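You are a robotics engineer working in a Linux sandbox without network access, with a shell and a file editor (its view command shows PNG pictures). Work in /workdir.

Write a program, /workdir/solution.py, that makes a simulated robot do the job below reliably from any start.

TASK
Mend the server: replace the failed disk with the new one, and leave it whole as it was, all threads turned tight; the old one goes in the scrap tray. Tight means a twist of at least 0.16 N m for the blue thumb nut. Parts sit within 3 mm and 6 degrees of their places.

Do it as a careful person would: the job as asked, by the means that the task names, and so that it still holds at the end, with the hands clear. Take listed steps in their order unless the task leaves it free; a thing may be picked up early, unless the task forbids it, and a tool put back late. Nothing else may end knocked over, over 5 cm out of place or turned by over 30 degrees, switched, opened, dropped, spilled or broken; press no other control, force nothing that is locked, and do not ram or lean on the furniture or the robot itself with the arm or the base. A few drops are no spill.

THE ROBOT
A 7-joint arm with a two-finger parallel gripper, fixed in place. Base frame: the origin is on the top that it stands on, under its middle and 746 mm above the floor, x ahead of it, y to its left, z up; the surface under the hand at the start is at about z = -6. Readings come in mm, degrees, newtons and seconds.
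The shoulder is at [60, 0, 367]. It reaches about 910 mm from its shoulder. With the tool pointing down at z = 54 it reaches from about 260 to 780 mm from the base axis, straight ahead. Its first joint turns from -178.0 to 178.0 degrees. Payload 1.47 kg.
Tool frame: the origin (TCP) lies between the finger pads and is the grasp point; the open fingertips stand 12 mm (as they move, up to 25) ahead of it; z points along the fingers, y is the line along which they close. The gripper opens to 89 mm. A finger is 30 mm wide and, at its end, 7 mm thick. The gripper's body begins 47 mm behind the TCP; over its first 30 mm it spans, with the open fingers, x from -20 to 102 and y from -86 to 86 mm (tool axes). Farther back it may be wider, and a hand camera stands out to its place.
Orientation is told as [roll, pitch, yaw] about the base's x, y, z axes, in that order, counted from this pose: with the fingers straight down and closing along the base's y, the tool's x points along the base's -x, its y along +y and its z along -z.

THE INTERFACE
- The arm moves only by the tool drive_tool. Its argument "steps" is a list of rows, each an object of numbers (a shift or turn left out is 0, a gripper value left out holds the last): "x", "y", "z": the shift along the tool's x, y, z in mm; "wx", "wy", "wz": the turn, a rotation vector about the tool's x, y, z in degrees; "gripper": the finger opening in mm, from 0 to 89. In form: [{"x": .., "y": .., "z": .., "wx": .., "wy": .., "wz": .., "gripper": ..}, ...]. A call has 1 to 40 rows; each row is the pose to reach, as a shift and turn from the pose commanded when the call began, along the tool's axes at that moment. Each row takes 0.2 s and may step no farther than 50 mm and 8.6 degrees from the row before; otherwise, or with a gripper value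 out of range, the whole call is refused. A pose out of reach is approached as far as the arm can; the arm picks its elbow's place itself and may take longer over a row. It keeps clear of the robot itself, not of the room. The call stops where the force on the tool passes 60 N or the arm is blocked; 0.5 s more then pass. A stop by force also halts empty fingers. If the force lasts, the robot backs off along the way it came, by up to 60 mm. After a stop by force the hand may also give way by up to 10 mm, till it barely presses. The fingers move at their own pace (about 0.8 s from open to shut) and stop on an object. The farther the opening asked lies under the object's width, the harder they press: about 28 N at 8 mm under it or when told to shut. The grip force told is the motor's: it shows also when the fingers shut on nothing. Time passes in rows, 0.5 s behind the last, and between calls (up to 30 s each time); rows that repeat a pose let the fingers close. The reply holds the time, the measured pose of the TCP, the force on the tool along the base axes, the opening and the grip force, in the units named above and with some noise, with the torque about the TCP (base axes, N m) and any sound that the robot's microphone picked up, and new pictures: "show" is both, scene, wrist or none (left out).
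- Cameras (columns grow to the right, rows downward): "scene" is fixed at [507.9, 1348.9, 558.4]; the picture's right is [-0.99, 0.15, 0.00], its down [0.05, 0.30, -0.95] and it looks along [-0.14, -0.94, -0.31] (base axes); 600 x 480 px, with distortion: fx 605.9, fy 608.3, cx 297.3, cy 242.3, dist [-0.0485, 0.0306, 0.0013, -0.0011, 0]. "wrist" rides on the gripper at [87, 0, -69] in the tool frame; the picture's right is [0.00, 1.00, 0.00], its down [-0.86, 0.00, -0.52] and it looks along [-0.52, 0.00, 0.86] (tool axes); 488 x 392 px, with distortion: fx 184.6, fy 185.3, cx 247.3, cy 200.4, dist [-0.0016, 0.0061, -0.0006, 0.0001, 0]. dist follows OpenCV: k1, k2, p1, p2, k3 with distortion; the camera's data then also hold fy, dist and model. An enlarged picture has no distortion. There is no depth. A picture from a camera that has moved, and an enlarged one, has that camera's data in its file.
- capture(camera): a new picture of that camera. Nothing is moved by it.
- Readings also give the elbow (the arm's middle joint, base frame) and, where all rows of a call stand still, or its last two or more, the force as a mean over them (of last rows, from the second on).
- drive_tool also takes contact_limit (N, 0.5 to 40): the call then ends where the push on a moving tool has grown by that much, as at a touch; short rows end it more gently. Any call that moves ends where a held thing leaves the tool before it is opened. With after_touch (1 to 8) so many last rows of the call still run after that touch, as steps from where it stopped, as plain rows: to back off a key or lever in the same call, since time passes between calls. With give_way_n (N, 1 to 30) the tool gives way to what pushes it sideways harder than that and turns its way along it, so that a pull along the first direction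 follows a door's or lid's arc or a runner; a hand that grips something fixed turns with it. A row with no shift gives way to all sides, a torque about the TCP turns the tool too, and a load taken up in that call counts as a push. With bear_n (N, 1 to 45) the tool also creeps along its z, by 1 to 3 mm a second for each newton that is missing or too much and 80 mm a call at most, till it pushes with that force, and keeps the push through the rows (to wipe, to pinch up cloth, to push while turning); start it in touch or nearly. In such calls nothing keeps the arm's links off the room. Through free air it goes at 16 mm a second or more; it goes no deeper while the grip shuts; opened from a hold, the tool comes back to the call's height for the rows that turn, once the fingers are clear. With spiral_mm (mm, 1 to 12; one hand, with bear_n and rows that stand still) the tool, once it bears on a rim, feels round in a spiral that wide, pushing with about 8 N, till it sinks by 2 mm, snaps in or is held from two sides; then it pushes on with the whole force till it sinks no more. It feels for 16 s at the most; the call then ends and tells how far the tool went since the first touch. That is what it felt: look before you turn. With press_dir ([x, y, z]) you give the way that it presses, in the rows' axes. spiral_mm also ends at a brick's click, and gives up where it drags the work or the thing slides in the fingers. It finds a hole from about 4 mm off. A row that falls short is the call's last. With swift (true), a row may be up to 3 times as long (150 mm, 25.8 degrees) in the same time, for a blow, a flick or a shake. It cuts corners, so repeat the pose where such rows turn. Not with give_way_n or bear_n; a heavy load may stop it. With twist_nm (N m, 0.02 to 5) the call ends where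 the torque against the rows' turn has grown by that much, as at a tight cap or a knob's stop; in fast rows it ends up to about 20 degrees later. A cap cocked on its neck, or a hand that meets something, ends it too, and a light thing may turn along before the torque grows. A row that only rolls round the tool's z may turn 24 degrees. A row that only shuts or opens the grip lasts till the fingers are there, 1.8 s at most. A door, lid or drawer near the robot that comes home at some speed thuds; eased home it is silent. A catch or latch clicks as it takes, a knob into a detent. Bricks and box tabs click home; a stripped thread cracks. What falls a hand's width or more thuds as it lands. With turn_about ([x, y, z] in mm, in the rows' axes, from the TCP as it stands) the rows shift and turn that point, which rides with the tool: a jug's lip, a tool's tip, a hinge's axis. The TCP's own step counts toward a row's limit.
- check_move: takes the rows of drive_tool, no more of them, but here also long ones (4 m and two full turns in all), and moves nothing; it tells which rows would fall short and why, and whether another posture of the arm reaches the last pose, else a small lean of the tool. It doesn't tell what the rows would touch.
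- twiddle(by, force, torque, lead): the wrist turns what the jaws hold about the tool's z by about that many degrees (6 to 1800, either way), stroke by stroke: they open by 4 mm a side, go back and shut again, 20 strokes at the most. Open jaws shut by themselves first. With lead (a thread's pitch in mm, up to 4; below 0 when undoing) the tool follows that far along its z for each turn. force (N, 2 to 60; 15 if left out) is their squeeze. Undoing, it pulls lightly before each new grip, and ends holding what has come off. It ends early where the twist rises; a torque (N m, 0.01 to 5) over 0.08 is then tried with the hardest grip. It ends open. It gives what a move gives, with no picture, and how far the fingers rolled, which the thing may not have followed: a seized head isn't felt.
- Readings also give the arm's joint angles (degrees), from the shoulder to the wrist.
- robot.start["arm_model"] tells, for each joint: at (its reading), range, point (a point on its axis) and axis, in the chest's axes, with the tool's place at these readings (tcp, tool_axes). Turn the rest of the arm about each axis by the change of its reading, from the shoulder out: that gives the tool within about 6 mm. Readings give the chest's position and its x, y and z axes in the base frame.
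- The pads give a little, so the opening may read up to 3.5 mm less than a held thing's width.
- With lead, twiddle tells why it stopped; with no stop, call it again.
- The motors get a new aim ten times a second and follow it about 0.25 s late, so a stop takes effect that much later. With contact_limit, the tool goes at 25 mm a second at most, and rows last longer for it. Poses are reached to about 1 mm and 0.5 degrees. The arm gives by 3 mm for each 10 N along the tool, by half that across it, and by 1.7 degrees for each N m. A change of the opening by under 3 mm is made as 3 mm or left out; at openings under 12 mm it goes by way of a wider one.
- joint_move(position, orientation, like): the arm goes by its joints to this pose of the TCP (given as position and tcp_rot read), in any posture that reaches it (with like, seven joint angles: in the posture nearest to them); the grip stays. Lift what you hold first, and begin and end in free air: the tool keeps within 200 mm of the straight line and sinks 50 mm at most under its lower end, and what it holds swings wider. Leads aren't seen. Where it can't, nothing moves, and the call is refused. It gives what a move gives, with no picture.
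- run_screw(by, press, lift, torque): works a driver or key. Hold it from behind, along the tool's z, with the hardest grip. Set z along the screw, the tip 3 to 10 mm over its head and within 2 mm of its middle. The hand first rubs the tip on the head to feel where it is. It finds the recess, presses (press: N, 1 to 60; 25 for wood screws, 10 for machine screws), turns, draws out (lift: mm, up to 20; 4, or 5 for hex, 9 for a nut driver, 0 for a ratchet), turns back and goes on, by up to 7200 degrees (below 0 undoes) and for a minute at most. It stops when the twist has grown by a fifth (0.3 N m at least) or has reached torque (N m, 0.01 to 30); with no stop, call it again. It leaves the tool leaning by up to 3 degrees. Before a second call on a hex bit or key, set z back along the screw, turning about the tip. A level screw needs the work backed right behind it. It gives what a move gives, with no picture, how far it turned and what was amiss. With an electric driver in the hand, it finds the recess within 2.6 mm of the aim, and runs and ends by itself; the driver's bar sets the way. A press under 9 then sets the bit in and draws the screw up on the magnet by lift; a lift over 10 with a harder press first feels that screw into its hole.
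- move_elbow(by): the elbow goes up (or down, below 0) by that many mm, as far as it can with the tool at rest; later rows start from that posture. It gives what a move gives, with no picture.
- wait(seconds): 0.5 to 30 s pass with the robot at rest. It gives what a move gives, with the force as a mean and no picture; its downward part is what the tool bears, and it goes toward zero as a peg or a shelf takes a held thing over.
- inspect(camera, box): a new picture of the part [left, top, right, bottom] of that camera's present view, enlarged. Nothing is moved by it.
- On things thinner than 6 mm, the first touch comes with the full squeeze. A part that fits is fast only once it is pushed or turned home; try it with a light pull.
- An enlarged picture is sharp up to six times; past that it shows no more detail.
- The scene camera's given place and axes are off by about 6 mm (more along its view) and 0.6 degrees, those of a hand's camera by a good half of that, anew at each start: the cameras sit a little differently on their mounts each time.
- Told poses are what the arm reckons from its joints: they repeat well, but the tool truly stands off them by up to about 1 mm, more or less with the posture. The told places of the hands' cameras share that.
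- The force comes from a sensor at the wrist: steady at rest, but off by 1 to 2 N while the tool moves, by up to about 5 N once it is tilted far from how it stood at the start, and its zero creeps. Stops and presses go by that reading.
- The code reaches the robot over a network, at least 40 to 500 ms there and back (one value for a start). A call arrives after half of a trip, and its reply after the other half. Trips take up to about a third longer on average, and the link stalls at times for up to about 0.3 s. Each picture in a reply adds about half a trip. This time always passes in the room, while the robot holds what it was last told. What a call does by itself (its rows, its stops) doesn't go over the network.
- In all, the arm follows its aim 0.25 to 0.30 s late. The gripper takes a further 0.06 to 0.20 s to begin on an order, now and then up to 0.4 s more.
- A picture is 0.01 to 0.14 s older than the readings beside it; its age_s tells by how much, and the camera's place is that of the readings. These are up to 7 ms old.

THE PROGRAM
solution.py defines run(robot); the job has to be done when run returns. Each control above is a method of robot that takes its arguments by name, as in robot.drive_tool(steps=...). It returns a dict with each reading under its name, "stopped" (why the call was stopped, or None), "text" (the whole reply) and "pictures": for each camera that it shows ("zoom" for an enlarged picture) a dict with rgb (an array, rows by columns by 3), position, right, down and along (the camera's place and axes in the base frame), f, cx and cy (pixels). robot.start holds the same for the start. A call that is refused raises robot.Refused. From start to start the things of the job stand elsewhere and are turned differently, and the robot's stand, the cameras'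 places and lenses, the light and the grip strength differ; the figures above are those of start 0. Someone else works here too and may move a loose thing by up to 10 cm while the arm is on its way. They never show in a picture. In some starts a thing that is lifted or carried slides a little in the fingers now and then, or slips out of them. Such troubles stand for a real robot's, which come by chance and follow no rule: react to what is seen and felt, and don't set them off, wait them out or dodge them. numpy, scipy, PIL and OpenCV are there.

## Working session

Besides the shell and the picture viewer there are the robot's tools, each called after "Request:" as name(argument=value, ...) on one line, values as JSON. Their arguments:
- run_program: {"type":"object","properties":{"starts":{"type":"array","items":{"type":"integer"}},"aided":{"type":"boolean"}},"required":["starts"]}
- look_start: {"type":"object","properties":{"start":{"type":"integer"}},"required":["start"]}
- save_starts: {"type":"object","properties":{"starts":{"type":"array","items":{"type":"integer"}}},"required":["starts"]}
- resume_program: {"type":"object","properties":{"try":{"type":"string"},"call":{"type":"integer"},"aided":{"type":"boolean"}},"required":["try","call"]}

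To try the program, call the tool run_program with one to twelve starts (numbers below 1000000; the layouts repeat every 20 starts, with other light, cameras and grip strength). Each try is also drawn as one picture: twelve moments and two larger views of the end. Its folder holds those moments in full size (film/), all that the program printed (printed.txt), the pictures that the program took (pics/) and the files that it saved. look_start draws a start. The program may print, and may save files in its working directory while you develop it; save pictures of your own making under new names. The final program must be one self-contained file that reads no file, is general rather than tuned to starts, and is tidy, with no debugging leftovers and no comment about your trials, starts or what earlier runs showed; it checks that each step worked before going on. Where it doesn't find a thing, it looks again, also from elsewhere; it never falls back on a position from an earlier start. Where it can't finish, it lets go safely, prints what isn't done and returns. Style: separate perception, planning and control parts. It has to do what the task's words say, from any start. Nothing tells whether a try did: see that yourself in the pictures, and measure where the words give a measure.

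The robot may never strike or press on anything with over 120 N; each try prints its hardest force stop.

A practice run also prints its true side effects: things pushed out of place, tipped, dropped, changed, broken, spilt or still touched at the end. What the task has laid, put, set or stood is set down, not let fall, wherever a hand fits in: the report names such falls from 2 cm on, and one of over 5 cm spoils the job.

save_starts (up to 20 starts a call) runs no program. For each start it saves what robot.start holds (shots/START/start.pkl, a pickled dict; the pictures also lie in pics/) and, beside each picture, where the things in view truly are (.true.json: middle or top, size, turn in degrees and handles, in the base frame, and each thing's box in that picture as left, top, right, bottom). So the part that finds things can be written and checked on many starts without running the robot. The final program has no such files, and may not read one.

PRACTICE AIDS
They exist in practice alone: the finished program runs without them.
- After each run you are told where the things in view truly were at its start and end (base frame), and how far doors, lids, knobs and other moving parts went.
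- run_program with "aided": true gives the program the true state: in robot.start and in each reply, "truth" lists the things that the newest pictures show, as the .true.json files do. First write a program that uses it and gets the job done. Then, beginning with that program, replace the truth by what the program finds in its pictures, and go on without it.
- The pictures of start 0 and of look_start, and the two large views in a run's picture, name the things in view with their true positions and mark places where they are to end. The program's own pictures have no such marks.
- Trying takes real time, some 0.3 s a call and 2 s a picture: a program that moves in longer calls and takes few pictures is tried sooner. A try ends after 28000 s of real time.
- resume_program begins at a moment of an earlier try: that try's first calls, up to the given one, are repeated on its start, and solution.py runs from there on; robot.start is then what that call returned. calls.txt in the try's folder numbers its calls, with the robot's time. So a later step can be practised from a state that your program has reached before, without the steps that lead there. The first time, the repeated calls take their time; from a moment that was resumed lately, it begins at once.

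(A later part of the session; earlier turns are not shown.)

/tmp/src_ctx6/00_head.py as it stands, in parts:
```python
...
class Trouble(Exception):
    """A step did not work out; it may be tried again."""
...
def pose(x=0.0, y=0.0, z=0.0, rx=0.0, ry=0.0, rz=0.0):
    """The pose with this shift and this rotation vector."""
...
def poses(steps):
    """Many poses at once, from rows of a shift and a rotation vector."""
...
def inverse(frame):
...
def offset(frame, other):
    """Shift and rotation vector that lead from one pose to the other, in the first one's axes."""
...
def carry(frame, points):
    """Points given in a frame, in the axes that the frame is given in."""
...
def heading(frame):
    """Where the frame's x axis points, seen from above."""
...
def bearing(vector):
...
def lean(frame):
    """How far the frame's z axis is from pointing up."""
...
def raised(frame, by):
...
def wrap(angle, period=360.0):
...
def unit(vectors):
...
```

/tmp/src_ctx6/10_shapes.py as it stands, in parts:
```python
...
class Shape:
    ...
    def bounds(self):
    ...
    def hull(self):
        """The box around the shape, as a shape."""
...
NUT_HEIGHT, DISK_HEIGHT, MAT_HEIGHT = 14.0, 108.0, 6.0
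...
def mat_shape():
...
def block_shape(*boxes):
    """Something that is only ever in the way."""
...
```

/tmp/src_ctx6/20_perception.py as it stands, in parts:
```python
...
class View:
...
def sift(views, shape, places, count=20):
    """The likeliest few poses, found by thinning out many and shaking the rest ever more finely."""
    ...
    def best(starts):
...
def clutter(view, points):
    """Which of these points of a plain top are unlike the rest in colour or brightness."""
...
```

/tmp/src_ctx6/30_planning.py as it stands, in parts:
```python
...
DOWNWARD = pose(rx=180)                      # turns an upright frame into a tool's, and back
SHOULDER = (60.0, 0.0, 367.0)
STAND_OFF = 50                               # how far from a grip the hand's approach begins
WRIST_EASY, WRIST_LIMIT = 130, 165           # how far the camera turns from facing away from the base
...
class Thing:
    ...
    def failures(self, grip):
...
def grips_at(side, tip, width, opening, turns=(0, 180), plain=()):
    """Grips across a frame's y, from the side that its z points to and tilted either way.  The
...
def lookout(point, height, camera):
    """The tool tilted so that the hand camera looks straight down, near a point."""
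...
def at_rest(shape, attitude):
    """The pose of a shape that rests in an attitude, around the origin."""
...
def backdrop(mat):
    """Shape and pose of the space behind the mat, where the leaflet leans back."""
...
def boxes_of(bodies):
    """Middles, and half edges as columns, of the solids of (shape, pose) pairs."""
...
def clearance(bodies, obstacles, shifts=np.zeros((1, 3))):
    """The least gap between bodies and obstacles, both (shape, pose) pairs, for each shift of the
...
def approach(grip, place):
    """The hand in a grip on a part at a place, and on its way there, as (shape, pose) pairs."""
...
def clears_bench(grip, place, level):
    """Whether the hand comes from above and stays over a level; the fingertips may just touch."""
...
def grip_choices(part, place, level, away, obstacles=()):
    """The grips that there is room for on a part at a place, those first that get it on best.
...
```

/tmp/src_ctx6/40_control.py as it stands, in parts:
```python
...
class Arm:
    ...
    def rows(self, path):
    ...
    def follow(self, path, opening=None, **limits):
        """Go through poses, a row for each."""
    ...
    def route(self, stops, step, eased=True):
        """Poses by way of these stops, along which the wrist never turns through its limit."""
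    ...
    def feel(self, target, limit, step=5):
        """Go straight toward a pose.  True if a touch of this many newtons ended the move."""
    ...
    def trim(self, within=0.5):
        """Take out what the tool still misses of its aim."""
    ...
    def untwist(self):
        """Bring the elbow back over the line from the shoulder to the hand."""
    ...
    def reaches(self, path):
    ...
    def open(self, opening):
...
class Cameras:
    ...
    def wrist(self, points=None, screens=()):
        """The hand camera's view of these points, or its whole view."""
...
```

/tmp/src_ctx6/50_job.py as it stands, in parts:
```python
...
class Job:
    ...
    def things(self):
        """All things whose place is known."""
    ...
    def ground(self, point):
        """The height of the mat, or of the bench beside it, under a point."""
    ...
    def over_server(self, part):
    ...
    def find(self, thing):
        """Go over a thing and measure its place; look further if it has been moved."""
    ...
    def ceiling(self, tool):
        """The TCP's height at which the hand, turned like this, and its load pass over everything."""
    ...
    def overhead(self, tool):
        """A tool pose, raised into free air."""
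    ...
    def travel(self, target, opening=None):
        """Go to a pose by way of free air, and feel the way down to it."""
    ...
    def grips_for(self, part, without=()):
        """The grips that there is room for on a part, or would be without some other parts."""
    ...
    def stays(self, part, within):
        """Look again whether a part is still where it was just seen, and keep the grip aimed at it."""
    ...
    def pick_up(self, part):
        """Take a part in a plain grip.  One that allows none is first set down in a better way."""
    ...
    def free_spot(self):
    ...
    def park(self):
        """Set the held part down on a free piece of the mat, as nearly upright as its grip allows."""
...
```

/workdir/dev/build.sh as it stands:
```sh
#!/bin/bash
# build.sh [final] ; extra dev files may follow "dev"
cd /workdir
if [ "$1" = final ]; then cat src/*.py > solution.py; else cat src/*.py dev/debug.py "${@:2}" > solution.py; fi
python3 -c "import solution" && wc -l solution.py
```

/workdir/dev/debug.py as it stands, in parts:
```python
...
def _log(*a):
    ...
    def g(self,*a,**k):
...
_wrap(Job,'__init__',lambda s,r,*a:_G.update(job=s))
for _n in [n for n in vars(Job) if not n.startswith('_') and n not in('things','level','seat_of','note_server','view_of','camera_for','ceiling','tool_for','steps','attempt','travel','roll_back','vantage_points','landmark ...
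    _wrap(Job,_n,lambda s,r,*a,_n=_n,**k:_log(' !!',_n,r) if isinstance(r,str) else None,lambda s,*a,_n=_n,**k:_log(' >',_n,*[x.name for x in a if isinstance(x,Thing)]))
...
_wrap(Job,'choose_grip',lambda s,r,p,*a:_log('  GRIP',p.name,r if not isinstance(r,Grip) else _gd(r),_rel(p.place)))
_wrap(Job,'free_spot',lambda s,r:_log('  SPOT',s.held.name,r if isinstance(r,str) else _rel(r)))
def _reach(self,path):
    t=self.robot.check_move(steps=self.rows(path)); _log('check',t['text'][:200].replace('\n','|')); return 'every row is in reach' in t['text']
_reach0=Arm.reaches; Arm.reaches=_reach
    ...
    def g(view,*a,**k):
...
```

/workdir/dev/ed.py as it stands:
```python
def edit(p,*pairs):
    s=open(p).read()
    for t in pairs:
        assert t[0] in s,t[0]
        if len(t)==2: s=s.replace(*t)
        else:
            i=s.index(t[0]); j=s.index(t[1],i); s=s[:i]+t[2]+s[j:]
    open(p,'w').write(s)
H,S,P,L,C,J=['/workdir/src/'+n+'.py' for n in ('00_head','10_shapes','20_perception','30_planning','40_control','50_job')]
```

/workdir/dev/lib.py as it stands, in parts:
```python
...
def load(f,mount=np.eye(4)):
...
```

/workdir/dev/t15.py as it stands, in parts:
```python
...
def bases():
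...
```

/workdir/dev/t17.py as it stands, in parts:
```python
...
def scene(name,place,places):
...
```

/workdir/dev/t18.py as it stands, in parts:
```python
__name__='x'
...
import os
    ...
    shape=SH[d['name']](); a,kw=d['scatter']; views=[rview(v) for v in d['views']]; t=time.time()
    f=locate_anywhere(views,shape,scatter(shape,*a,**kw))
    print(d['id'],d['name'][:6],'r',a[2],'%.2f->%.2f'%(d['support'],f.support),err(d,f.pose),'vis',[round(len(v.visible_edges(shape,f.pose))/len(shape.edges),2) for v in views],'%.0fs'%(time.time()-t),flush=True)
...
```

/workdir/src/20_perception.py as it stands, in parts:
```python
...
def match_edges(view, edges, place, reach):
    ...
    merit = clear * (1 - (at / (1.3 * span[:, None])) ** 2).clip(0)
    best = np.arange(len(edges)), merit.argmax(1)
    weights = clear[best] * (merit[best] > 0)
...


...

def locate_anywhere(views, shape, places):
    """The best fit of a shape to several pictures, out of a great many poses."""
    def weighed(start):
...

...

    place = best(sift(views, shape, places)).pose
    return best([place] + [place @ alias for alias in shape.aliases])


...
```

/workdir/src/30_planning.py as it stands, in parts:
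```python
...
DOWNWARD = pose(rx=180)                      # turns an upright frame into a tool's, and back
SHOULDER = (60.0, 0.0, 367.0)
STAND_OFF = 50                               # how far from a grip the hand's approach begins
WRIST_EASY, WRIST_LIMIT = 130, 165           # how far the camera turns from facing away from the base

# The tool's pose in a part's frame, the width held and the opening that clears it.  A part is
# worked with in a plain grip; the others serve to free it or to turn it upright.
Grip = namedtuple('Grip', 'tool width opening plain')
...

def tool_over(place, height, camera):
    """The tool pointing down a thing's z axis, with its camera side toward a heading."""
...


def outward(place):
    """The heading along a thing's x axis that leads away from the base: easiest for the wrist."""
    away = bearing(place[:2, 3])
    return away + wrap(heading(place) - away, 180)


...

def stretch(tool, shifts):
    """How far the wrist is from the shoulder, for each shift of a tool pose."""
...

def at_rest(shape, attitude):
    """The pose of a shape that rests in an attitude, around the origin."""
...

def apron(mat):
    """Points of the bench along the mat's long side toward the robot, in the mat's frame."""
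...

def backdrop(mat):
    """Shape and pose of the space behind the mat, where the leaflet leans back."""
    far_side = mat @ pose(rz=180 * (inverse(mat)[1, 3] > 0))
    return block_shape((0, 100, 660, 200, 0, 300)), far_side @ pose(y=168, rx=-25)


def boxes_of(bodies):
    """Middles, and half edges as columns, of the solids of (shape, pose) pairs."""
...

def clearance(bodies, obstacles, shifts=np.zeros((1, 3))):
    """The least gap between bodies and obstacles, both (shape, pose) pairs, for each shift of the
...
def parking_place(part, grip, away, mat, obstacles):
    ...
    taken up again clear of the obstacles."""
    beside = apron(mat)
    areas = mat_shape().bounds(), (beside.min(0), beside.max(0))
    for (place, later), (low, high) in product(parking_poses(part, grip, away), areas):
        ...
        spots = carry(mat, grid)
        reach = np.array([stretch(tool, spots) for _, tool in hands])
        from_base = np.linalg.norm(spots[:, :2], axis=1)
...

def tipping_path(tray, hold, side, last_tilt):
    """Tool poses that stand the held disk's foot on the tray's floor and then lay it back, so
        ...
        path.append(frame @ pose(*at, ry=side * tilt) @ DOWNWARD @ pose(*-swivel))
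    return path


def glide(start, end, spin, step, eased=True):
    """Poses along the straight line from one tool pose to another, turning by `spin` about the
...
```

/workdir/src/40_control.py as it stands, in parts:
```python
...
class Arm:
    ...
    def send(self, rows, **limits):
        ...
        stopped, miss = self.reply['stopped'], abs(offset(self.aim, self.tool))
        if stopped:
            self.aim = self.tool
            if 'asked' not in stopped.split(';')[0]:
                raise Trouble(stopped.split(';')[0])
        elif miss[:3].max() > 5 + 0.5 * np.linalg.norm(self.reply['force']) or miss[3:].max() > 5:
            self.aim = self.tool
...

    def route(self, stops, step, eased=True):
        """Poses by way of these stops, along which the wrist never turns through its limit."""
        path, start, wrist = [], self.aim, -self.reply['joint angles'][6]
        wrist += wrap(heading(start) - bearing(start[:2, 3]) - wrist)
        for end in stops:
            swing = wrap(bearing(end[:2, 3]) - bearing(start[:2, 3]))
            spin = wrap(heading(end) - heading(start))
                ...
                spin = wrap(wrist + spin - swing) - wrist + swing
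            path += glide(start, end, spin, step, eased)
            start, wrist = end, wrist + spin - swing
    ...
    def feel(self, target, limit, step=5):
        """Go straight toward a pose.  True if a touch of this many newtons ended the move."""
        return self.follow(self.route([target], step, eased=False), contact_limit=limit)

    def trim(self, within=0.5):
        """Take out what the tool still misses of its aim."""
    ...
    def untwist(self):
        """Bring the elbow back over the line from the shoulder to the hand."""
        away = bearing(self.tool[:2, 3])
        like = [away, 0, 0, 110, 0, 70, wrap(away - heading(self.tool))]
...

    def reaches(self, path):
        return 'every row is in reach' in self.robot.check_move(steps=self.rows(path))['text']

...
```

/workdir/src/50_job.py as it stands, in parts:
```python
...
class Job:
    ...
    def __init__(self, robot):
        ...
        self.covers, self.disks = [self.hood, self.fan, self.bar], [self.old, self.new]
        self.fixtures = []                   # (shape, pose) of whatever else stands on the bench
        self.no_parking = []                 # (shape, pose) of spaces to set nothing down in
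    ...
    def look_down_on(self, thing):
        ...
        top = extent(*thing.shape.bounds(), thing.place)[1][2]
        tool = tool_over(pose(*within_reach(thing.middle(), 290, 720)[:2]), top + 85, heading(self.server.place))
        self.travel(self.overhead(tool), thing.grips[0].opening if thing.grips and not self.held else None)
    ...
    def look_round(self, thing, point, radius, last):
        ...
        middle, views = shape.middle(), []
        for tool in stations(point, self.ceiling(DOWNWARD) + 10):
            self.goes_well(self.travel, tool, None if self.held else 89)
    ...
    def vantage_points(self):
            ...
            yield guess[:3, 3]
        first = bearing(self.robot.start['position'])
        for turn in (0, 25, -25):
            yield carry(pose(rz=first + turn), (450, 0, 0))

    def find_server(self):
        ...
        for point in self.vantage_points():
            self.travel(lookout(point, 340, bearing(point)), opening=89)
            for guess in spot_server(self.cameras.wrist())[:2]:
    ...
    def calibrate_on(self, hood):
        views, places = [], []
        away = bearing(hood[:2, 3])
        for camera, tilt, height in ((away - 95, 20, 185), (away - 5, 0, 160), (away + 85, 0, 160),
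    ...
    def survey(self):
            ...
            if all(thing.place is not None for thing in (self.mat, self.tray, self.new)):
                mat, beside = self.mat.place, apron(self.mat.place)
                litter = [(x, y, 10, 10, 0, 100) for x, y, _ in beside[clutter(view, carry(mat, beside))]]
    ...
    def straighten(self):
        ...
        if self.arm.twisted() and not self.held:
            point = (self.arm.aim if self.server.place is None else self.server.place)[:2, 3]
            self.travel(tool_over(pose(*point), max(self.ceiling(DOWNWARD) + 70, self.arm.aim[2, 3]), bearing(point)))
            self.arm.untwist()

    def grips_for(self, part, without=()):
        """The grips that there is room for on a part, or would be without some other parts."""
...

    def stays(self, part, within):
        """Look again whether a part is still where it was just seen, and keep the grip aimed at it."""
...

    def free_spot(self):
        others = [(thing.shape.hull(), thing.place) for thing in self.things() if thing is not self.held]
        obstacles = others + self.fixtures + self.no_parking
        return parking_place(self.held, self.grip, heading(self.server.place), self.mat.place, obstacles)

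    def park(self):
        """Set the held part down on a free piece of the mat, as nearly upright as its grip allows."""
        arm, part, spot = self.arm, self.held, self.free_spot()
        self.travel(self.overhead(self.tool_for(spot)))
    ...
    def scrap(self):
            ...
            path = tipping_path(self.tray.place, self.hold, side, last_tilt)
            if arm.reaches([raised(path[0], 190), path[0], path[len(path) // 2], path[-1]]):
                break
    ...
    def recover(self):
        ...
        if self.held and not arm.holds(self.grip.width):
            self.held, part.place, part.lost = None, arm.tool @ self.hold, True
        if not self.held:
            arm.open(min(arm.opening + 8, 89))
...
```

```bash
cd /workdir && cat > /tmp/e1.py <<'E'
exec(open('/workdir/dev/ed.py').read())
edit(P,('def locate_anywhere(views, shape, places):\n    """The best fit of a shape to several pictures, out of a great many poses."""',
 'def locate_anywhere(views, shape, guess, places):\n    """The best fit of a shape to several pictures, out of a guess and a great many other poses."""'),
 ('best(sift(views, shape, places)).pose','best([guess] + sift(views, shape, places)).pose'))
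edit(L,
('def tool_over(','def tool_over(','''def polar(point):
    """A point's distance and direction from the arm's first axis, and its height."""
    way = np.subtract(point, SHOULDER)
    return np.array([np.hypot(*way[:2]), bearing(way), point[2]])


def from_polar(distance, direction, z):
    return carry(pose(*SHOULDER[:2], rz=direction), (distance, 0, z))


def azimuth(place):
    """The heading that leads straight away from the base at a place: easiest for the wrist."""
    return polar(place[:3, 3])[1]


'''),
('''leads away from the base: easiest for the wrist."""
    away = bearing(place[:2, 3])
    return away + wrap(heading(place) - away, 180)''','''leads away from the base."""
    return azimuth(place) + wrap(heading(place) - azimuth(place), 180)'''),
('def stretch(','def at_rest(','''def leeway(tool, shifts=NO_SHIFT):
    """How far the wrist is from being too near the base or out of reach, for each shift of a tool pose."""
    x, y, z = carry(inverse(tool), SHOULDER - shifts).T
    aside = (carry(tool, (0, 0, -WRIST_BEHIND)) + shifts - SHOULDER)[:, :2]
    stretch = np.hypot(np.hypot(x, y) - WRIST_ASIDE, z + WRIST_BEHIND)
    return np.minimum(np.linalg.norm(aside, axis=1) - 225, 630 - stretch)


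def within_reach(point, mat, nearest, farthest):
    """A point, moved as far as needed to lie in a ring round the base and not behind the mat."""
    for _ in range(4):
        distance, direction, z = polar(carry(mat, carry(inverse(mat), point).clip((-330, -500, -99), (330, 130, 999))))
        point = from_polar(np.clip(distance, nearest, farthest), direction, z)
    return point


def stations(point, z, mat):
    """Tool poses at a height from which the hand camera sees a point from three sides."""
    for x, y in ((70, 70), (-150, 50), (-20, -150)):
        at = pose(*within_reach(carry(pose(*point[:2], z, rz=polar(point)[1]), (x, y, 0)), mat, 330, 610))
        ahead, _, up = carry(inverse(at @ pose(rz=azimuth(at))), point)
        yield tool_over(at, 0, azimuth(at)) @ pose(ry=20 + np.degrees(np.arctan2(ahead - 70, 80 - up)))


'''),
('def apron(','def boxes_of(','''def backdrop(mat):
    """Shape and pose of the space behind the mat, where the leaflet leans back toward the wall."""
    return block_shape((0, 100, 660, 200, 0, 400)), mat @ pose(y=168, rx=-25)


'''),
('shifts=np.zeros((1, 3))','shifts=NO_SHIFT'),
('''SHOULDER = (60.0, 0.0, 367.0)
''','''SHOULDER = (60.0, 0.0, 367.0)
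WRIST_BEHIND, WRIST_ASIDE = 247, 76          # from the TCP to the middle of the wrist
'''),
('''
# The tool's pose in a part's frame''','''NO_SHIFT = np.zeros((1, 3))

# Points of the bench along the mat's near side, in the mat's frame, whose y leads away from the robot.
APRON = np.array([(x, y, -MAT_HEIGHT) for x in range(-320, 321, 10) for y in range(-355, -144, 10)], float)

# The tool's pose in a part's frame'''),
('''    beside = apron(mat)
    areas = mat_shape().bounds(), (beside.min(0), beside.max(0))''','''    areas = mat_shape().bounds(), (APRON.min(0), APRON.max(0))'''),
('        reach = np.array([stretch','        best = np','''        limits = [leeway(tool, spots) for _, tool in hands]
        room = np.min(limits + [clearance(bodies, obstacles, spots), inside + 10], axis=0)
'''),
('def tipping_path(','def tipping_path(','''def drags(part, level, mat, obstacles):
    """Ways to slide a part under the shut fingertips to where there is room to grip it, short ones
    first: the tool's pose on the part, and the shift."""
    def corners_on_mat(shift):
        corners = carry(inverse(mat) @ pose(*shift) @ part.place, list(product(*zip(*part.shape.bounds()))))
        return (abs(corners) < mat_shape().bounds()[1] - 6)[:, :2].all(1).sum()

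    middle, turns = pose(*part.middle(), rz=heading(mat)), range(0, 360, 45)
    presses = [press for press in grips_at(middle, 0, 0, 0, turns) if clears_bench(press, pose(), level)
               and abs(wrap(heading(press.tool) - azimuth(middle))) < WRIST_EASY]
    for distance, turn in product((30, 60, 90, 120), turns):
        way = np.linspace(0, carry(pose(rz=heading(mat) + turn), (distance, 0, 0)), 9)
        room = clearance([(part.shape.hull(), part.place)], obstacles, way)
        if room.min() < min(room[0], 3) - 2 or corners_on_mat(way[-1]) < corners_on_mat(way[0]):
            continue
        if all(grip_choices(part, pose(*shift) @ part.place, level, azimuth(middle), obstacles) for shift in way[-3::2]):
            for press in sorted(presses, key=lambda press: lean(press.tool @ DOWNWARD)):
                if clearance(approach(press, pose()), obstacles, way).min() > 4:
                    yield press.tool, way[-1]


'''),
('def glide(','    return path\n\n','''def glide(start, end, spin, step, sweeping):
    """Poses from one tool pose to another, turning by `spin` about the vertical on the way.  They
    lie evenly on the straight line, or else sweep round the base, with a soft start and end."""
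    first, last = (polar(tool[:3, 3]) if sweeping else tool[:3, 3] for tool in (start, end))
    length = np.linalg.norm((last - first) * (1, np.radians(max(first[0], last[0])) if sweeping else 1, 1))
    tilt = offset(start, pose(rz=-spin) @ end)[3:]
    count = max(length / step, (abs(spin) + np.linalg.norm(tilt)) / max(8, step / 6), 1e-6)
    count = int(np.ceil(count + (1.5 if sweeping and count > 0.2 else 0)))
    pace = np.minimum(np.arange(1, count + 1), np.arange(count, 0, -1)).clip(None, 2.5 if sweeping else 1)
    path = []
    for share in np.cumsum(pace) / pace.sum():
        between, point = pose(rz=share * spin) @ start @ pose(0, 0, 0, *share * tilt), first + share * (last - first)
        between[:3, 3] = from_polar(*point) if sweeping else point
        path.append(between)
'''))
edit(C,('def route(self, stops, step, eased=True)','def route(self, stops, step, sweeping=True)'),
('bearing(start[:2, 3]) - wrist','azimuth(start) - wrist'),('bearing(end[:2, 3]) - bearing(start[:2, 3])','azimuth(end) - azimuth(start)'),
('spin, step, eased)','spin, step, sweeping)'),('step, eased=False','step, sweeping=False'),
('bearing(self.tool[:2, 3])','azimuth(self.tool)'),
('''    def reaches(self, path):
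        return 'every row is in reach' in self.robot.check_move(steps=self.rows(path))['text']''',
'''    def reaches(self, *stops):
        return 'every row is in reach' in self.robot.check_move(steps=self.rows(self.route(stops, 200)))['text']'''),
('''        if stopped:
            self.aim = self.tool
            if 'asked' not in stopped.split(';')[0]:
                raise Trouble(stopped.split(';')[0])
''','''        if stopped or 'bear_n' in limits:
            self.aim = self.tool
            if stopped and 'asked' not in stopped.split(';')[0]:
                raise Trouble(stopped.split(';')[0])
'''),
('    def trim(','    def trim(','''    def slide(self, shift, force):
        """Go along a shift while bearing down."""
        path = self.route([pose(*shift) @ self.aim], 4, sweeping=False)
        self.follow([self.aim] * 4 + path, bear_n=force, press_dir=(-self.aim[2, :3]).tolist(), contact_limit=20)

'''))
edit(J,
("tool = tool_over(pose(*within_reach(thing.middle(), 290, 720)[:2]), top + 85, heading(self.server.place))",
 "point = within_reach(thing.middle(), self.mat.place, 245, 670)\n        tool = tool_over(pose(*point[:2]), top + 85, heading(self.server.place))"),
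("self.ceiling(DOWNWARD) + 10):","self.ceiling(DOWNWARD) + 10, self.mat.place):"),
("locate_anywhere(views, shape, places)","locate_anywhere(views, shape, last, places)"),
("""        first = bearing(self.robot.start['position'])
        for turn in (0, 25, -25):
            yield carry(pose(rz=first + turn), (450, 0, 0))""","""        for turn in (0, 25, -25):
            yield from_polar(400, polar(self.robot.start['position'])[1] + turn, 0)"""),
("lookout(point, 340, bearing(point))","lookout(point, 340, polar(point)[1])"),
("bearing(hood[:2, 3])","azimuth(hood)"),
("                mat, beside = ","                self.fixtures","""                mat = self.mat.place = self.mat.place @ pose(rz=180 * (inverse(self.mat.place)[1, 3] > 0))
                litter = [(x, y, 10, 10, 0, 100) for x, y, _ in APRON[clutter(view, carry(mat, APRON))]]
"""),
("            point = (self.arm.aim if","            self.arm.untwist()","""            place = self.arm.aim if self.server.place is None else self.server.place
            height = max(self.ceiling(DOWNWARD) + 70, self.arm.aim[2, 3])
            self.travel(tool_over(pose(*place[:2, 3]), height, azimuth(place)))
"""),
("    def grips_for(","    def stays(",'''    def obstacles(self, *without):
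        return [(thing.shape, thing.place) for thing in self.things() if thing not in without] + self.fixtures

    def gets_to(self, *tools):
        """Whether the arm can come down to some tool poses, and rise from them with a load."""
        near = tools[0] @ pose(z=-STAND_OFF)
        return self.arm.reaches(self.overhead(near), near, *tools, raised(self.overhead(tools[-1]), 70))

    def choose_grip(self, part, without=()):
        """The best grip that there is room for on a part, or would be without some others; those
        that have failed come last."""
        middle, obstacles = part.middle(), [] if part.mounted else self.obstacles(part, *without)
        grips = grip_choices(part, part.place, self.ground(middle), polar(middle)[1], obstacles)
        for grip in sorted(grips, key=lambda grip: part.failures(grip) + (leeway(part.place @ grip.tool)[0] < 0)):
            if (grip.plain or not part.mounted) and self.gets_to(part.place @ grip.tool):
                return grip
        return None

    def make_room(self, part):
        """Move aside the fewest loose parts that keep the hand from a part, or else drag it clear."""
        loose = [other for other in self.nuts + self.covers
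                 if other is not part and not other.mounted and self.choose_grip(other)]
        for count in range(1, len(loose) + 1):
            for others in combinations(loose, count):
                grip = self.choose_grip(part, others)
                if grip:
                    self.no_parking += approach(grip, part.place)
                    for other in others:
                        self.pick_up(other)
                        self.park()
                    return
        self.drag(part)

    def drag(self, part):
        """Slide a part under the shut fingertips to where there is room to grip it."""
        arm = self.arm
        for tool, shift in drags(part, self.ground(part.middle()), self.mat.place, self.obstacles(part)):
            if not self.over_server(part) and self.gets_to(tool, pose(*shift) @ tool):
                self.travel(tool @ pose(z=-STAND_OFF), opening=1)
                if not arm.feel(tool, 3, step=2):
                    raise Trouble(f'the fingers did not meet the {part.name}')
                arm.slide(shift, 5)
                arm.feel(arm.aim @ pose(z=-STAND_OFF), 15)
                part.place = pose(*shift) @ part.place
                return
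        raise Trouble(f'there is no way to grip the {part.name}')

'''),
("arm.reaches([raised(path[0], 190), path[0], path[len(path) // 2], path[-1]])","arm.reaches(raised(path[0], 190), path[0], path[len(path) // 2], path[-1])"))
s=open('/workdir/dev/debug.py').read()
s=s.replace("def _reach(self,path):\n    t=self.robot.check_move(steps=self.rows(path))","def _reach(self,*stops):\n    t=self.robot.check_move(steps=self.rows(self.route(stops,200)))").replace("'grips_for'","'gets_to'")
open('/workdir/dev/debug.py','w').write(s)
E
python3 /tmp/e1.py && dev/build.sh && cat dev/t17.py; cat dev/lib.py | head -40
```

```text
2082 solution.py
__name__='x'
exec(open('/workdir/dev/hunts.py').read())
cases=sum([pickle.load(open(f'/workdir/dev/poses{k}.pkl','rb')) for k in (0,1)],[])
cases+=[(d['id'],d['name'],d['pose'],d['places']) for d in hunts('0') if d['scatter'][0][2]==20 and err(d,d['pose'])=='ok']
GR={'hood':hood_grips,'fan deck':fan_grips,'clamp bar':bar_grips,'failed disk':disk_grips,'new disk':disk_grips}
SH['stand of the new disk']=stand_shape
def scene(name,place,places):
    S=places['server']; p=Thing(name,SH[name](),GR[name]()); p.place=place
    obs=[(SH[n](),q) for n,q in places.items() if n not in(name,'mat','good disk')]+[backdrop(places['mat'])]
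    m=carry(inverse(S),p.middle()); slots=sorted(SLOTS,key=lambda x:abs(x-m[0]))[int('disk' in name and m[2]>60):]
    obs+=[(disk_shape('grey'),S@pose(x,0,14)) for x in slots]
    beside=(abs(carry(inverse(places['mat']),p.middle()))[:2]>(330,140)).any()
    return p,S[2,3]-6*beside,obs,m
if sys.argv[0].endswith('t17.py'):
  ok=[]
  for id,name,place,places in cases:
    p,level,obs,m=scene(name,place,places); g=grip_choices(p,place,level,bearing(p.middle()),obs)
    if g: ok.append(name[0]+('p' if g[0].plain else 'o'))
    else: print(id,name,m.round(),round(lean(place)),round(wrap(heading(place)-heading(places['server']),180)),'free:',len(grip_choices(p,place,level,bearing(p.middle()))))
  print(len(ok),*ok)
import glob,pickle,sys,time
for _f in sorted(glob.glob('/workdir/src/[0-3]*.py')): exec(compile(open(_f).read(),_f,'exec'))
np.set_printoptions(suppress=True,precision=2,linewidth=170)
def load(f,mount=np.eye(4)):
    d=pickle.load(open(f,'rb')); T=np.eye(4); T[:3,:3]=d['R']; T[:3,3]=d['p']
    v=View(d['pic'],mount,[(hand_shape(d['grip']),T)]); v.tool=T; v.raw=d['pic']['rgb']; v.truth=d.get('truth'); return v
def draw(v,items,k=2,gamma=0.7):
    im=(255*(v.raw[:,:,::-1]/255.)**gamma).astype('u1'); im=cv2.resize(im,None,fx=k,fy=k,interpolation=cv2.INTER_CUBIC)
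    for shape,place in items:
        e=v.visible_edges(shape,place)
        if not len(e): continue
        px,n,s=v.trace(e,place); m=match_edges(v,e,place,0.6); err=misfit(v,m,inverse(v.camera)@place)
        for p,q,w,r in zip(px,n,m.weights,err):
            t=q[::-1]*(1,-1)*1.5; a=((p-t+.5)*k-.5)*16; b=((p+t+.5)*k-.5)*16
            cv2.line(im,tuple(a.astype(int)),tuple(b.astype(int)),(0,255,0) if w>0 and abs(r)<.45 else (0,0,255),1,cv2.LINE_AA,4)
    return im
def sheet(ims,n,f='/workdir/pics/a.png'):
    h=max(i.shape[0] for i in ims); w=max(i.shape[1] for i in ims)
    ims=[cv2.copyMakeBorder(i,0,h-i.shape[0],0,w-i.shape[1],0) for i in ims]
    while len(ims)%n: ims.append(0*ims[0])
    cv2.imwrite(f,np.vstack([np.hstack(ims[i:i+n]) for i in range(0,len(ims),n)]))
_add=Shape.add
def _add2(self,points,along,inward,change):
    self.groups=getattr(self,'groups',[])+[(len(self.edges),len(self.edges)+len(points))]; _add(self,points,along,inward,change)
Shape.add=_add2
def groups(v,shape,place,reach=1.0):
    for a,b in shape.groups:
        e=shape.edges[a:b].copy(); mid=e[:,:3].mean(0); r=np.linalg.norm(e[0,:3]-mid)
        if not e[:,6:9].any():
            lo,hi=shape.bounds(); e[:,6:9]=unit(((lo+hi)/2-e[:,:3])*(1,1,0))
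        e=e[v.shows(shape,place,e[:,:3])]
        if len(e)<3: continue
        m=match_edges(v,e,place,reach); err=misfit(v,m,inverse(v.camera)@place); ok=m.weights>0
        print('     ',mid.round(1),'r%.1f'%r,len(e),'found %.2f'%ok.mean(),'outward %.2f +- %.2f'%(np.median(err[ok]),err[ok].std()) if ok.any() else '')
def records(run):
    out=[]
    with open(run+'/fits.pkl','rb') as f:
        while True:
            try: out.append(pickle.load(f)); out[-1]['run']=run
            except EOFError: return out
```

```bash
cd /workdir && python3 - <<'E'
exec(open('/workdir/dev/ed.py').read())
edit('dev/t17.py',("    S=places['server'];","    places['mat']=places['mat']@pose(rz=180*(inverse(places['mat'])[1,3]>0))\n    S=places['server'];"),
("    else: print(id","    else:\n      t=time.time(); d=next(drags(p,level,places['mat'],obs),None); print(d and ((d[1]@places['server'][:3,:3]).round(),round(lean(d[0]@DOWNWARD)),round(wrap(heading(d[0])-azimuth(d[0]))),leeway(d[0]).round()),'%.0fs'%(time.time()-t),id"),
("'p' if g[0].plain else 'o')","'p' if g[0].plain else 'o')+('' if max(leeway(place@x.tool)[0] for x in g)>0 else '!'+id)"))
edit('dev/t18.py',("locate_anywhere(views,shape,","locate_anywhere(views,shape,a[0],"))
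E
OMP_NUM_THREADS=1 python3 dev/t17.py
```

```text
None 0s 23.2.2 fan deck [ 1. 85.  7.] 179 1 free: 12
None 0s 26.8.64 failed disk [144.  69.   8.] 86 -29 free: 39
None 4s 27.11.37 hood [  97. -176.   31.] 153 4 free: 28
None 3s 27.13.69 failed disk [-102.  169.    3.] 88 -9 free: 39
(array([-21., -21.,   0.]), 15, -106, array([165.])) 1s 27.15.71 clamp bar [-92. -68.   6.] 2 -1 free: 42
None 2s 27.19.45 clamp bar [ 11. -83.   3.] 179 2 free: 42
63 co np fp hp cp no co fo cp cp hp fo!23.7.2 fo np fp cp hp fp cp fp fp fp fp cp np fp fp hp hp fo np cp ho co np hp fo fp np fp cp no no cp fp fp fp fp fo cp no no no co fo no fp hp hp fo fo fo cp
```

```bash
cd /workdir && cat > dev/t20.py <<'E'
exec(open('/workdir/dev/t17.py').read())
for id,name,place,places in cases:
    if id not in sys.argv[1:]: continue
    p,level,obs,m=scene(name,place,places); S=places['server']; mat=places['mat']
    print(id,name,m.round(),'mat',carry(inverse(S),mat[:3,3]).round(),{n[:8]:carry(inverse(S),q[:3,3])[:2].round().astype(int).tolist() for n,q in places.items() if n not in('mat','server','good disk')})
    for turn in range(0,360,45):
        way=np.linspace(0,carry(pose(rz=heading(S)+turn),(150,0,0)),6)
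        print('  ',turn,clearance([(p.shape.hull(),place)],obs,way).round(),[len(grip_choices(p,pose(*s)@place,level,azimuth(place),obs)) for s in way])
E
OMP_NUM_THREADS=1 python3 dev/t20.py 23.2.2 26.8.64 27.11.37 27.13.69 27.19.45
```

```text
23.2.2 fan deck [ 1. 85.  7.] mat [  0. -11.   1.] {'scrap tr': [-254, 9], 'hood': [170, 69], 'fan deck': [1, 127], 'clamp ba': [0, 0], 'new disk': [-150, 20], 'first th': [162, -12], 'second t': [161, -77]}
   0 [ 12.  -3. -15. -14. -14. -13.] [0, 0, 0, 0, 0, 0]
   45 [ 12.   7. -10.  10.  31.  52.] [0, 0, 5, 8, 7, 6]
   90 [12. 28. 29. 38. 68. 98.] [0, 2, 12, 12, 12, 12]
   135 [12. 33. 54. 69. 81. 91.] [0, 0, 7, 12, 12, 12]
   180 [ 12.  12.  12.   4.   5. -13.] [0, 0, 0, 0, 0, 0]
   225 [ 12.  -9. -16. -16. -16. -16.] [0, 0, 0, 0, 0, 0]
   270 [ 12. -16. -16. -16. -16.  -7.] [0, 0, 0, 0, 0, 0]
   315 [ 12. -10. -15. -15. -14. -14.] [0, 0, 0, 0, 0, 0]
26.8.64 failed disk [144.  69.   8.] mat [-1. 11.  1.] {'scrap tr': [255, -10], 'stand of': [150, -19], 'hood': [-210, -73], 'fan deck': [-251, 86], 'clamp ba': [157, 111], 'new disk': [150, -19], 'first th': [-146, 95], 'second t': [-218, 6]}
   0 [ -2. -10. -11. -11. -12. -12.] [0, 0, 3, 9, 23, 12]
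   45 [ -2.  -7.  -7.  -9. -24. -38.] [0, 6, 13, 6, 0, 0]
   90 [ -2.  -6.  -9. -29. -44. -57.] [0, 4, 4, 0, 0, 0]
   135 [ -2.  -5.  -7.  -9. -24. -39.] [0, 0, 0, 0, 0, 0]
   180 [ -2.  -5. -10. -10. -10. -10.] [0, 0, 0, 0, 0, 0]
   225 [ -2. -13. -15. -17. -19. -19.] [0, 0, 0, 0, 0, 0]
   270 [ -2.  -9. -13. -16. -16. -16.] [0, 0, 0, 0, 0, 0]
   315 [ -2. -13. -15. -17. -18. -16.] [0, 0, 0, 0, 0, 0]
27.11.37 hood [  97. -176.   31.] mat [  0. -10.  -0.] {'scrap tr': [-253, 8], 'stand of': [-151, 20], 'fan deck': [0, 0], 'clamp ba': [0, 0], 'new disk': [-151, 20], 'first th': [167, -15], 'second t': [168, 49]}
   0 [-34. -34. -34. -34. -34. -34.] [0, 0, 0, 0, 0, 0]
   45 [-34. -15.   5.  13.   8.  -5.] [0, 4, 14, 14, 14, 15]
   90 [-34.  -7.  13. -15. -42. -55.] [0, 8, 14, 10, 10, 10]
   135 [-34. -15.   5.   5. -15. -34.] [0, 4, 14, 14, 0, 2]
   180 [-34. -34. -34. -34. -34. -34.] [0, 0, 0, 0, 0, 0]
   225 [ -34.  -53.  -72.  -91. -107. -116.] [0, 0, 0, 0, 0, 0]
   270 [ -34.  -61.  -88. -109. -122. -128.] [0, 0, 0, 0, 0, 0]
   315 [ -34.  -53.  -72.  -91. -107. -116.] [0, 0, 0, 0, 0, 0]
27.13.69 failed disk [-102.  169.    3.] mat [-0. 10.  1.] {'scrap tr': [254, -10], 'stand of': [150, -19], 'hood': [-217, 6], 'fan deck': [1, -192], 'clamp ba': [158, 110], 'new disk': [150, -19], 'first th': [-147, 93], 'second t': [-202, 85]}
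   0 [-14. -14. -14. -14. -14. -14.] [0, 0, 0, 0, 0, 0]
   45 [-14. -23. -32. -41. -50. -59.] [0, 0, 0, 0, 0, 0]
   90 [-14. -27. -39. -52. -65. -77.] [0, 0, 0, 0, 0, 0]
   135 [-14. -23. -32. -41. -50. -59.] [0, 0, 0, 0, 0, 0]
   180 [-14. -14. -14. -14. -14. -14.] [0, 0, 0, 0, 0, 0]
   225 [-14.  -5.  -8.  -7.  -7.  -8.] [0, 0, 0, 0, 0, 0]
   270 [-14.  -1.  -6. -12. -13. -13.] [0, 0, 0, 0, 0, 0]
   315 [-14.  -5.   7.  14.  -7. -12.] [0, 0, 0, 0, 0, 0]
27.19.45 clamp bar [ 11. -83.   3.] mat [ -1. -10.   1.] {'scrap tr': [-255, 9], 'stand of': [-152, 21], 'hood': [181, -95], 'fan deck': [0, 191], 'new disk': [-152, 21], 'first th': [166, -15], 'second t': [167, 49]}
   0 [21. -1. -8. -8. -8. -8.] [0, 0, 0, 0, 0, 0]
   45 [21.  0. -9. -9. -9. -9.] [0, 0, 0, 0, 0, 4]
   90 [21. -9. -9. -9. -9.  6.] [0, 0, 0, 0, 0, 0]
   135 [21. -1. -9. -9. -9. -9.] [0, 0, 0, 0, 0, 0]
   180 [21. 21. 21. 21. 21. 11.] [0, 1, 4, 0, 7, 0]
   225 [ 21.  42.  39.  18.  -4. -18.] [0, 0, 5, 0, 0, 0]
   270 [ 21.  29.  22.  -8. -23. -36.] [0, 3, 0, 0, 0, 0]
   315 [ 21.   7.  -8.  -6.  -3. -17.] [0, 0, 0, 0, 0, 0]
```

```bash
cd /workdir && cat > /tmp/e2.py <<'E'
exec(open('/workdir/dev/ed.py').read())
edit(L,('def drags(','def tipping_path(','''def presses(part, level, turns, obstacles):
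    """Ways to put the shut fingertips on a part, in the base frame; upright and central ones first."""
    points = part.shape.middle() + np.vstack([NO_SHIFT, np.eye(3), -np.eye(3)]) * np.ptp(part.shape.bounds(), axis=0) / 3
    free = [press for point in carry(part.place, points) for press in grips_at(pose(*point), 0, 0, 0, turns)
            if abs(wrap(heading(press.tool) - azimuth(part.place))) < WRIST_EASY
            and clears_bench(press, pose(), level) and clearance(approach(press, pose()), obstacles)[0] > 3]
    return sorted(free, key=lambda press: round(lean(press.tool @ DOWNWARD)))


def drags(part, level, mat, obstacles):
    """Ways to slide a part under the fingertips to where there is room to grip it: the tool's pose
    on the part, and the shift.  Short ones come first, those over the mat's rim last."""
    def effort(shift):
        corners = carry(inverse(mat) @ pose(*shift) @ part.place, list(product(*zip(*part.shape.bounds()))))
        return np.linalg.norm(shift) + 40 * (abs(corners) > mat_shape().bounds()[1] - 4)[:, :2].any(1).sum()

    turns = heading(mat) + np.arange(0, 360, 45)
    ways_on = presses(part, level, turns, obstacles)
    shifts = [carry(pose(rz=turn), (length, 0, 0)) for length, turn in product(range(15, 121, 15), turns)]
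    for shift in sorted(shifts, key=effort):
        way = np.linspace(0, shift, 9)
        room = clearance([(part.shape.hull(), part.place)], obstacles, way)
        if room.min() > min(room[0], 3) - 6 \\
                and grip_choices(part, pose(*shift) @ part.place, level, azimuth(part.place), obstacles):
            for press in ways_on:
                if clearance(approach(press, pose()), obstacles, way).min() > 3:
                    yield press.tool, shift + 3 * unit(shift)
                    break


'''))
edit(J,("    def make_room(","    def stays(",'''    def choose_drag(self, part, without=()):
        """The same for a way to drag a part that lies on the bench."""
        ways = drags(part, self.ground(part.middle()), self.mat.place, self.obstacles(part, *without))
        for tool, shift in () if self.over_server(part) else ways:
            if self.gets_to(tool, pose(*shift) @ tool):
                return tool, shift
        return None

    def make_room(self, part):
        """Move aside the fewest loose parts that keep the hand from a part, or else drag it clear."""
        loose = [other for other in self.nuts + self.covers
                 if other is not part and not other.mounted and self.choose_grip(other)]
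        around = block_shape((0, 0, 380, 260, 0, 200)), pose(*part.middle()[:2], rz=heading(self.mat.place))
        for choose, count in product((self.choose_grip, self.choose_drag), range(len(loose) + 1)):
            for others in combinations(loose, count):
                way = choose(part, others)
                if way:
                    for other in others:
                        self.pick_up(other)
                        self.park(around)
                    return None if others else self.drag(part, *way)
        raise Trouble(f'there is no way to grip the {part.name}')

    def drag(self, part, tool, shift):
        """Slide a part under the shut fingertips."""
        self.travel(tool @ pose(z=-STAND_OFF), opening=1)
        if not self.arm.feel(tool, 3, step=2):
            raise Trouble(f'the fingers did not meet the {part.name}')
        self.arm.slide(shift, 5)
        self.arm.feel(self.arm.aim @ pose(z=-STAND_OFF), 15)
        part.place = pose(*shift) @ part.place

'''),
("    def free_spot(self):","    def free_spot(self, *spared):"),
("obstacles = others + self.fixtures + self.no_parking","obstacles = [*others, *self.fixtures, *self.no_parking, *spared]"),
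('''    def park(self):
        """Set the held part down on a free piece of the mat, as nearly upright as its grip allows."""
        arm, part, spot = self.arm, self.held, self.free_spot()''','''    def park(self, *spared):
        """Set the held part down on a free spot, as nearly upright as its grip allows."""
        arm, part, spot = self.arm, self.held, self.free_spot(*spared)'''),
("        for _ in range(4):\n            self.find(part)\n            if camera","        for _ in range(6):\n            self.find(part)\n            if camera"),
("            self.held, part.place, part.lost = None, arm.tool @ self.hold, True\n",
"""            self.held, place = None, arm.tool @ self.hold
            part.place, part.lost = self.origin, False
            if self.over_server(part) or np.hypot(*(place - self.origin)[:2, 3]) > 10:
                part.place, part.lost = place, True
"""))
s=open('/workdir/dev/debug.py').read()
s=s.replace("lambda s,r:_log('  SPOT'","lambda s,r,*a:_log('  SPOT'")
open('/workdir/dev/debug.py','w').write(s)
E
python3 /tmp/e2.py && dev/build.sh && OMP_NUM_THREADS=1 python3 dev/t17.py | head -7; cat dev/t15.py
```

```text
2097 solution.py
(array([ 0., 33.,  0.]), 0, 98, array([218.])) 2s 23.2.2 fan deck [ 1. 85.  7.] 179 1 free: 12
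(array([13., 13., -0.]), 0, 66, array([74.])) 2s 26.8.64 failed disk [144.  69.   8.] 86 -29 free: 39
(array([  0., 108.,  -0.]), 30, -49, array([123.])) 1s 27.11.37 hood [  97. -176.   31.] 153 4 free: 28
None 7s 27.13.69 failed disk [-102.  169.    3.] 88 -9 free: 39
(array([-18.,   0.,   0.]), 15, -106, array([165.])) 1s 27.15.71 clamp bar [-92. -68.   6.] 2 -1 free: 42
None 5s 27.19.45 clamp bar [ 11. -83.   3.] 179 2 free: 42
63 co np fp hp cp no co fo cp cp hp fo!23.7.2 fo np fp cp hp fp cp fp fp fp fp cp np fp fp hp hp fo np cp ho co np hp fo fp np fp cp no no cp fp fp fp fp fo cp no no no co fo no fp hp hp fo fo fo cp
import sys,time; sys.path.insert(0,'/workdir')
exec(''.join(open(f).read() for f in sorted(__import__('glob').glob('/workdir/src/*.py'))))
np.set_printoptions(suppress=True,precision=1,linewidth=200)
import pickle
class R:
    start=pickle.load(open('/workdir/shots/0/start.pkl','rb'))
def job(bx,by):
    j=Job(R); case=inverse(pose(bx,by,0,rz=30)); j.note(j.server,pose(*case[:3,3],rz=outward(case)))
    j.mat.place=case@pose(0,10); j.tray.place=case@pose(255,-10); j.new.place=j.stand.place=case@pose(150,-20)
    j.taken=[backdrop(j.mat.place),(block_shape(),j.mat.place)]; return j,case
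import json,glob
def bases():
    for s in range(20):
        T={t['name']:t for t in json.load(open(glob.glob(f'/workdir/shots/{s}/pics/*scene.true.json')[0]))['things']}
        if 'new disk' not in T: continue
        h,n=np.array(T['silver hood']['centre']),np.array(T['new disk']['centre']); c=pose(*h[:2],rz=bearing(n-h)+7.6)
        yield tuple(inverse(c)[:2,3].round())
def rel(case,p): q=inverse(case)@p; return f"{q[:2,3].round()}h{wrap(heading(q)):.0f}l{lean(q):.0f}"
def choose(j,p): 
    g=j.grips_for(p); return g[0] if g else None
if __name__=='__main__':
  for bx,by in list(bases())[:6]:
    j,case=job(bx,by); out=[]; t=time.time()
    for p in j.nuts+j.covers:
        j.grip=choose(j,p); j.held=p; p.mounted=False; assert j.grip.plain; p.place=j.free_spot(); j.held=None; out.append(rel(case,p.place))
    print((bx,by),*out,[choose(j,p).plain for p in j.nuts+j.covers+[j.new]],f'{time.time()-t:.1f}s')
    for p in j.covers+[j.new]:
        home=p.place; out=[]
        for att,_ in ATTITUDES[1:]:
          for yaw in (0,90):
            p.place=pose(*(carry(case,(-60*np.sign(bx),-300,-6)) if p is j.new else home[:3,3]),rz=heading(case)+yaw)@at_rest(p.shape,att); s=''
            for k in range(5):
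                j.grip=choose(j,p)
                if j.grip is None: s+='G'; break
                if j.grip.plain: s=str(k); break
                j.held=p
                try: p.place=j.free_spot()
                except Exception as e: s+='R' if isinstance(e,Trouble) else 'E'; break
                finally: j.held=None
                s+='.'
            out.append(s)
        print('   ',p.name,*out); p.place=home
```

```bash
cd /workdir && python3 - <<'E'
exec(open('/workdir/dev/ed.py').read())
edit('dev/t15.py',("j.taken=","j.arm.reaches=lambda *a:True; j.fixtures="),("g=j.grips_for(p); return g[0] if g else None","return j.choose_grip(p)"),("list(bases())[:6]","list(bases())"),("    for p in j.covers+[j.new]:\n","    for p in j.covers+[j.new] if len(sys.argv)>1 else []:\n"))
E
OMP_NUM_THREADS=1 timeout 560 python3 dev/t15.py | sed 's/ \+/ /g; s/\.//g; s/l0//g; s/True/T/g'
```

```text
(npfloat64(4720), npfloat64(-1360)) [142 110]h-180 [190 110]h-180 [ 0 -193]h-180 [ 208 -193]h-180 [ 136 -281]h-180 [T, T, T, T, T, T] 34s
(npfloat64(-4220), npfloat64(-3110)) [-146 94]h0 [-218 6]h0 [-218 -74]h0 [-250 86]h0 [158 110]h0 [T, T, T, T, T, T] 34s
(npfloat64(4990), npfloat64(-1640)) [142 110]h-180 [190 110]h-180 [ 0 -193]h-180 [ 208 -193]h-180 [ 136 -281]h-180 [T, T, T, T, T, T] 34s
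(npfloat64(5020), npfloat64(-1330)) [142 110]h-180 [190 110]h-180 [ 0 -193]h-180 [ 208 -193]h-180 [ 136 -281]h-180 [T, T, T, T, T, T] 33s
(npfloat64(-4670), npfloat64(-1850)) [-146 94]h0 [-218 6]h0 [ 0 -193]h0 [-250 86]h0 [-146 -90]h0 [T, T, T, T, T, T] 31s
(npfloat64(5050), npfloat64(-2590)) [142 110]h-180 [190 110]h-180 [ 0 -193]h-180 [ 208 -193]h-180 [ 136 -281]h-180 [T, T, T, T, T, T] 33s
(npfloat64(4870), npfloat64(-1260)) [142 110]h-180 [190 110]h-180 [ 0 -193]h-180 [ 208 -193]h-180 [ 136 -281]h-180 [T, T, T, T, T, T] 33s
(npfloat64(-4390), npfloat64(-2430)) [-146 94]h0 [-218 6]h0 [ 0 -193]h0 [-250 86]h0 [-146 -90]h0 [T, T, T, T, T, T] 33s
(npfloat64(-4590), npfloat64(-2350)) [-146 94]h0 [-218 6]h0 [-210 -66]h0 [-250 86]h0 [158 110]h0 [T, T, T, T, T, T] 32s
(npfloat64(3990), npfloat64(-2630)) [-170 6]h-180 [-170 -58]h-180 [ 0 -193]h-180 [-168 -193]h-180 [142 110]h-180 [T, T, T, T, T, T] 33s
(npfloat64(4720), npfloat64(-2340)) [142 110]h-180 [190 110]h-180 [ 0 -193]h-180 [ 208 -193]h-180 [-136 -273]h-180 [T, T, T, T, T, T] 33s
(npfloat64(3980), npfloat64(-2550)) [-170 6]h-180 [-170 -58]h-180 [ 0 -193]h-180 [-168 -193]h-180 [142 110]h-180 [T, T, T, T, T, T] 33s
(npfloat64(4980), npfloat64(-1440)) [142 110]h-180 [190 110]h-180 [ 0 -193]h-180 [ 208 -193]h-180 [ 136 -281]h-180 [T, T, T, T, T, T] 32s
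(npfloat64(-4250), npfloat64(-3130)) [-146 94]h0 [-218 6]h0 [-218 -74]h0 [-250 86]h0 [158 110]h0 [T, T, T, T, T, T] 33s
(npfloat64(-4710), npfloat64(-840)) [-146 94]h0 [-202 94]h0 [ 0 -193]h0 [ 168 -193]h0 [-146 -90]h0 [T, T, T, T, T, T] 31s
(npfloat64(5000), npfloat64(-1460)) [142 110]h-180 [190 110]h-180 [ 0 -193]h-180 [ 208 -193]h-180 [ 136 -281]h-180 [T, T, T, T, T, T] 33s
(npfloat64(4860), npfloat64(-1330)) [142 110]h-180 [190 110]h-180 [ 0 -193]h-180 [ 208 -193]h-180 [ 136 -281]h-180 [T, T, T, T, T, T] 34s
(npfloat64(4240), npfloat64(-2660)) [-170 -34]h-180 [142 110]h-180 [ 0 -193]h-180 [-168 -193]h-180 [ 208 -185]h-180 [T, T, T, T, T, T] 34s
(npfloat64(4500), npfloat64(-1200)) [-170 -10]h-180 [-170 -74]h-180 [-170 62]h-180 [ 0 -193]h-180 [142 110]h-180 [T, T, T, T, T, T] 32s
(npfloat64(3840), npfloat64(-2690)) [-170 6]h-180 [-170 -58]h-180 [-170 86]h-180 [ 0 -193]h-180 [142 110]h-180 [T, T, T, T, T, T] 32s
```

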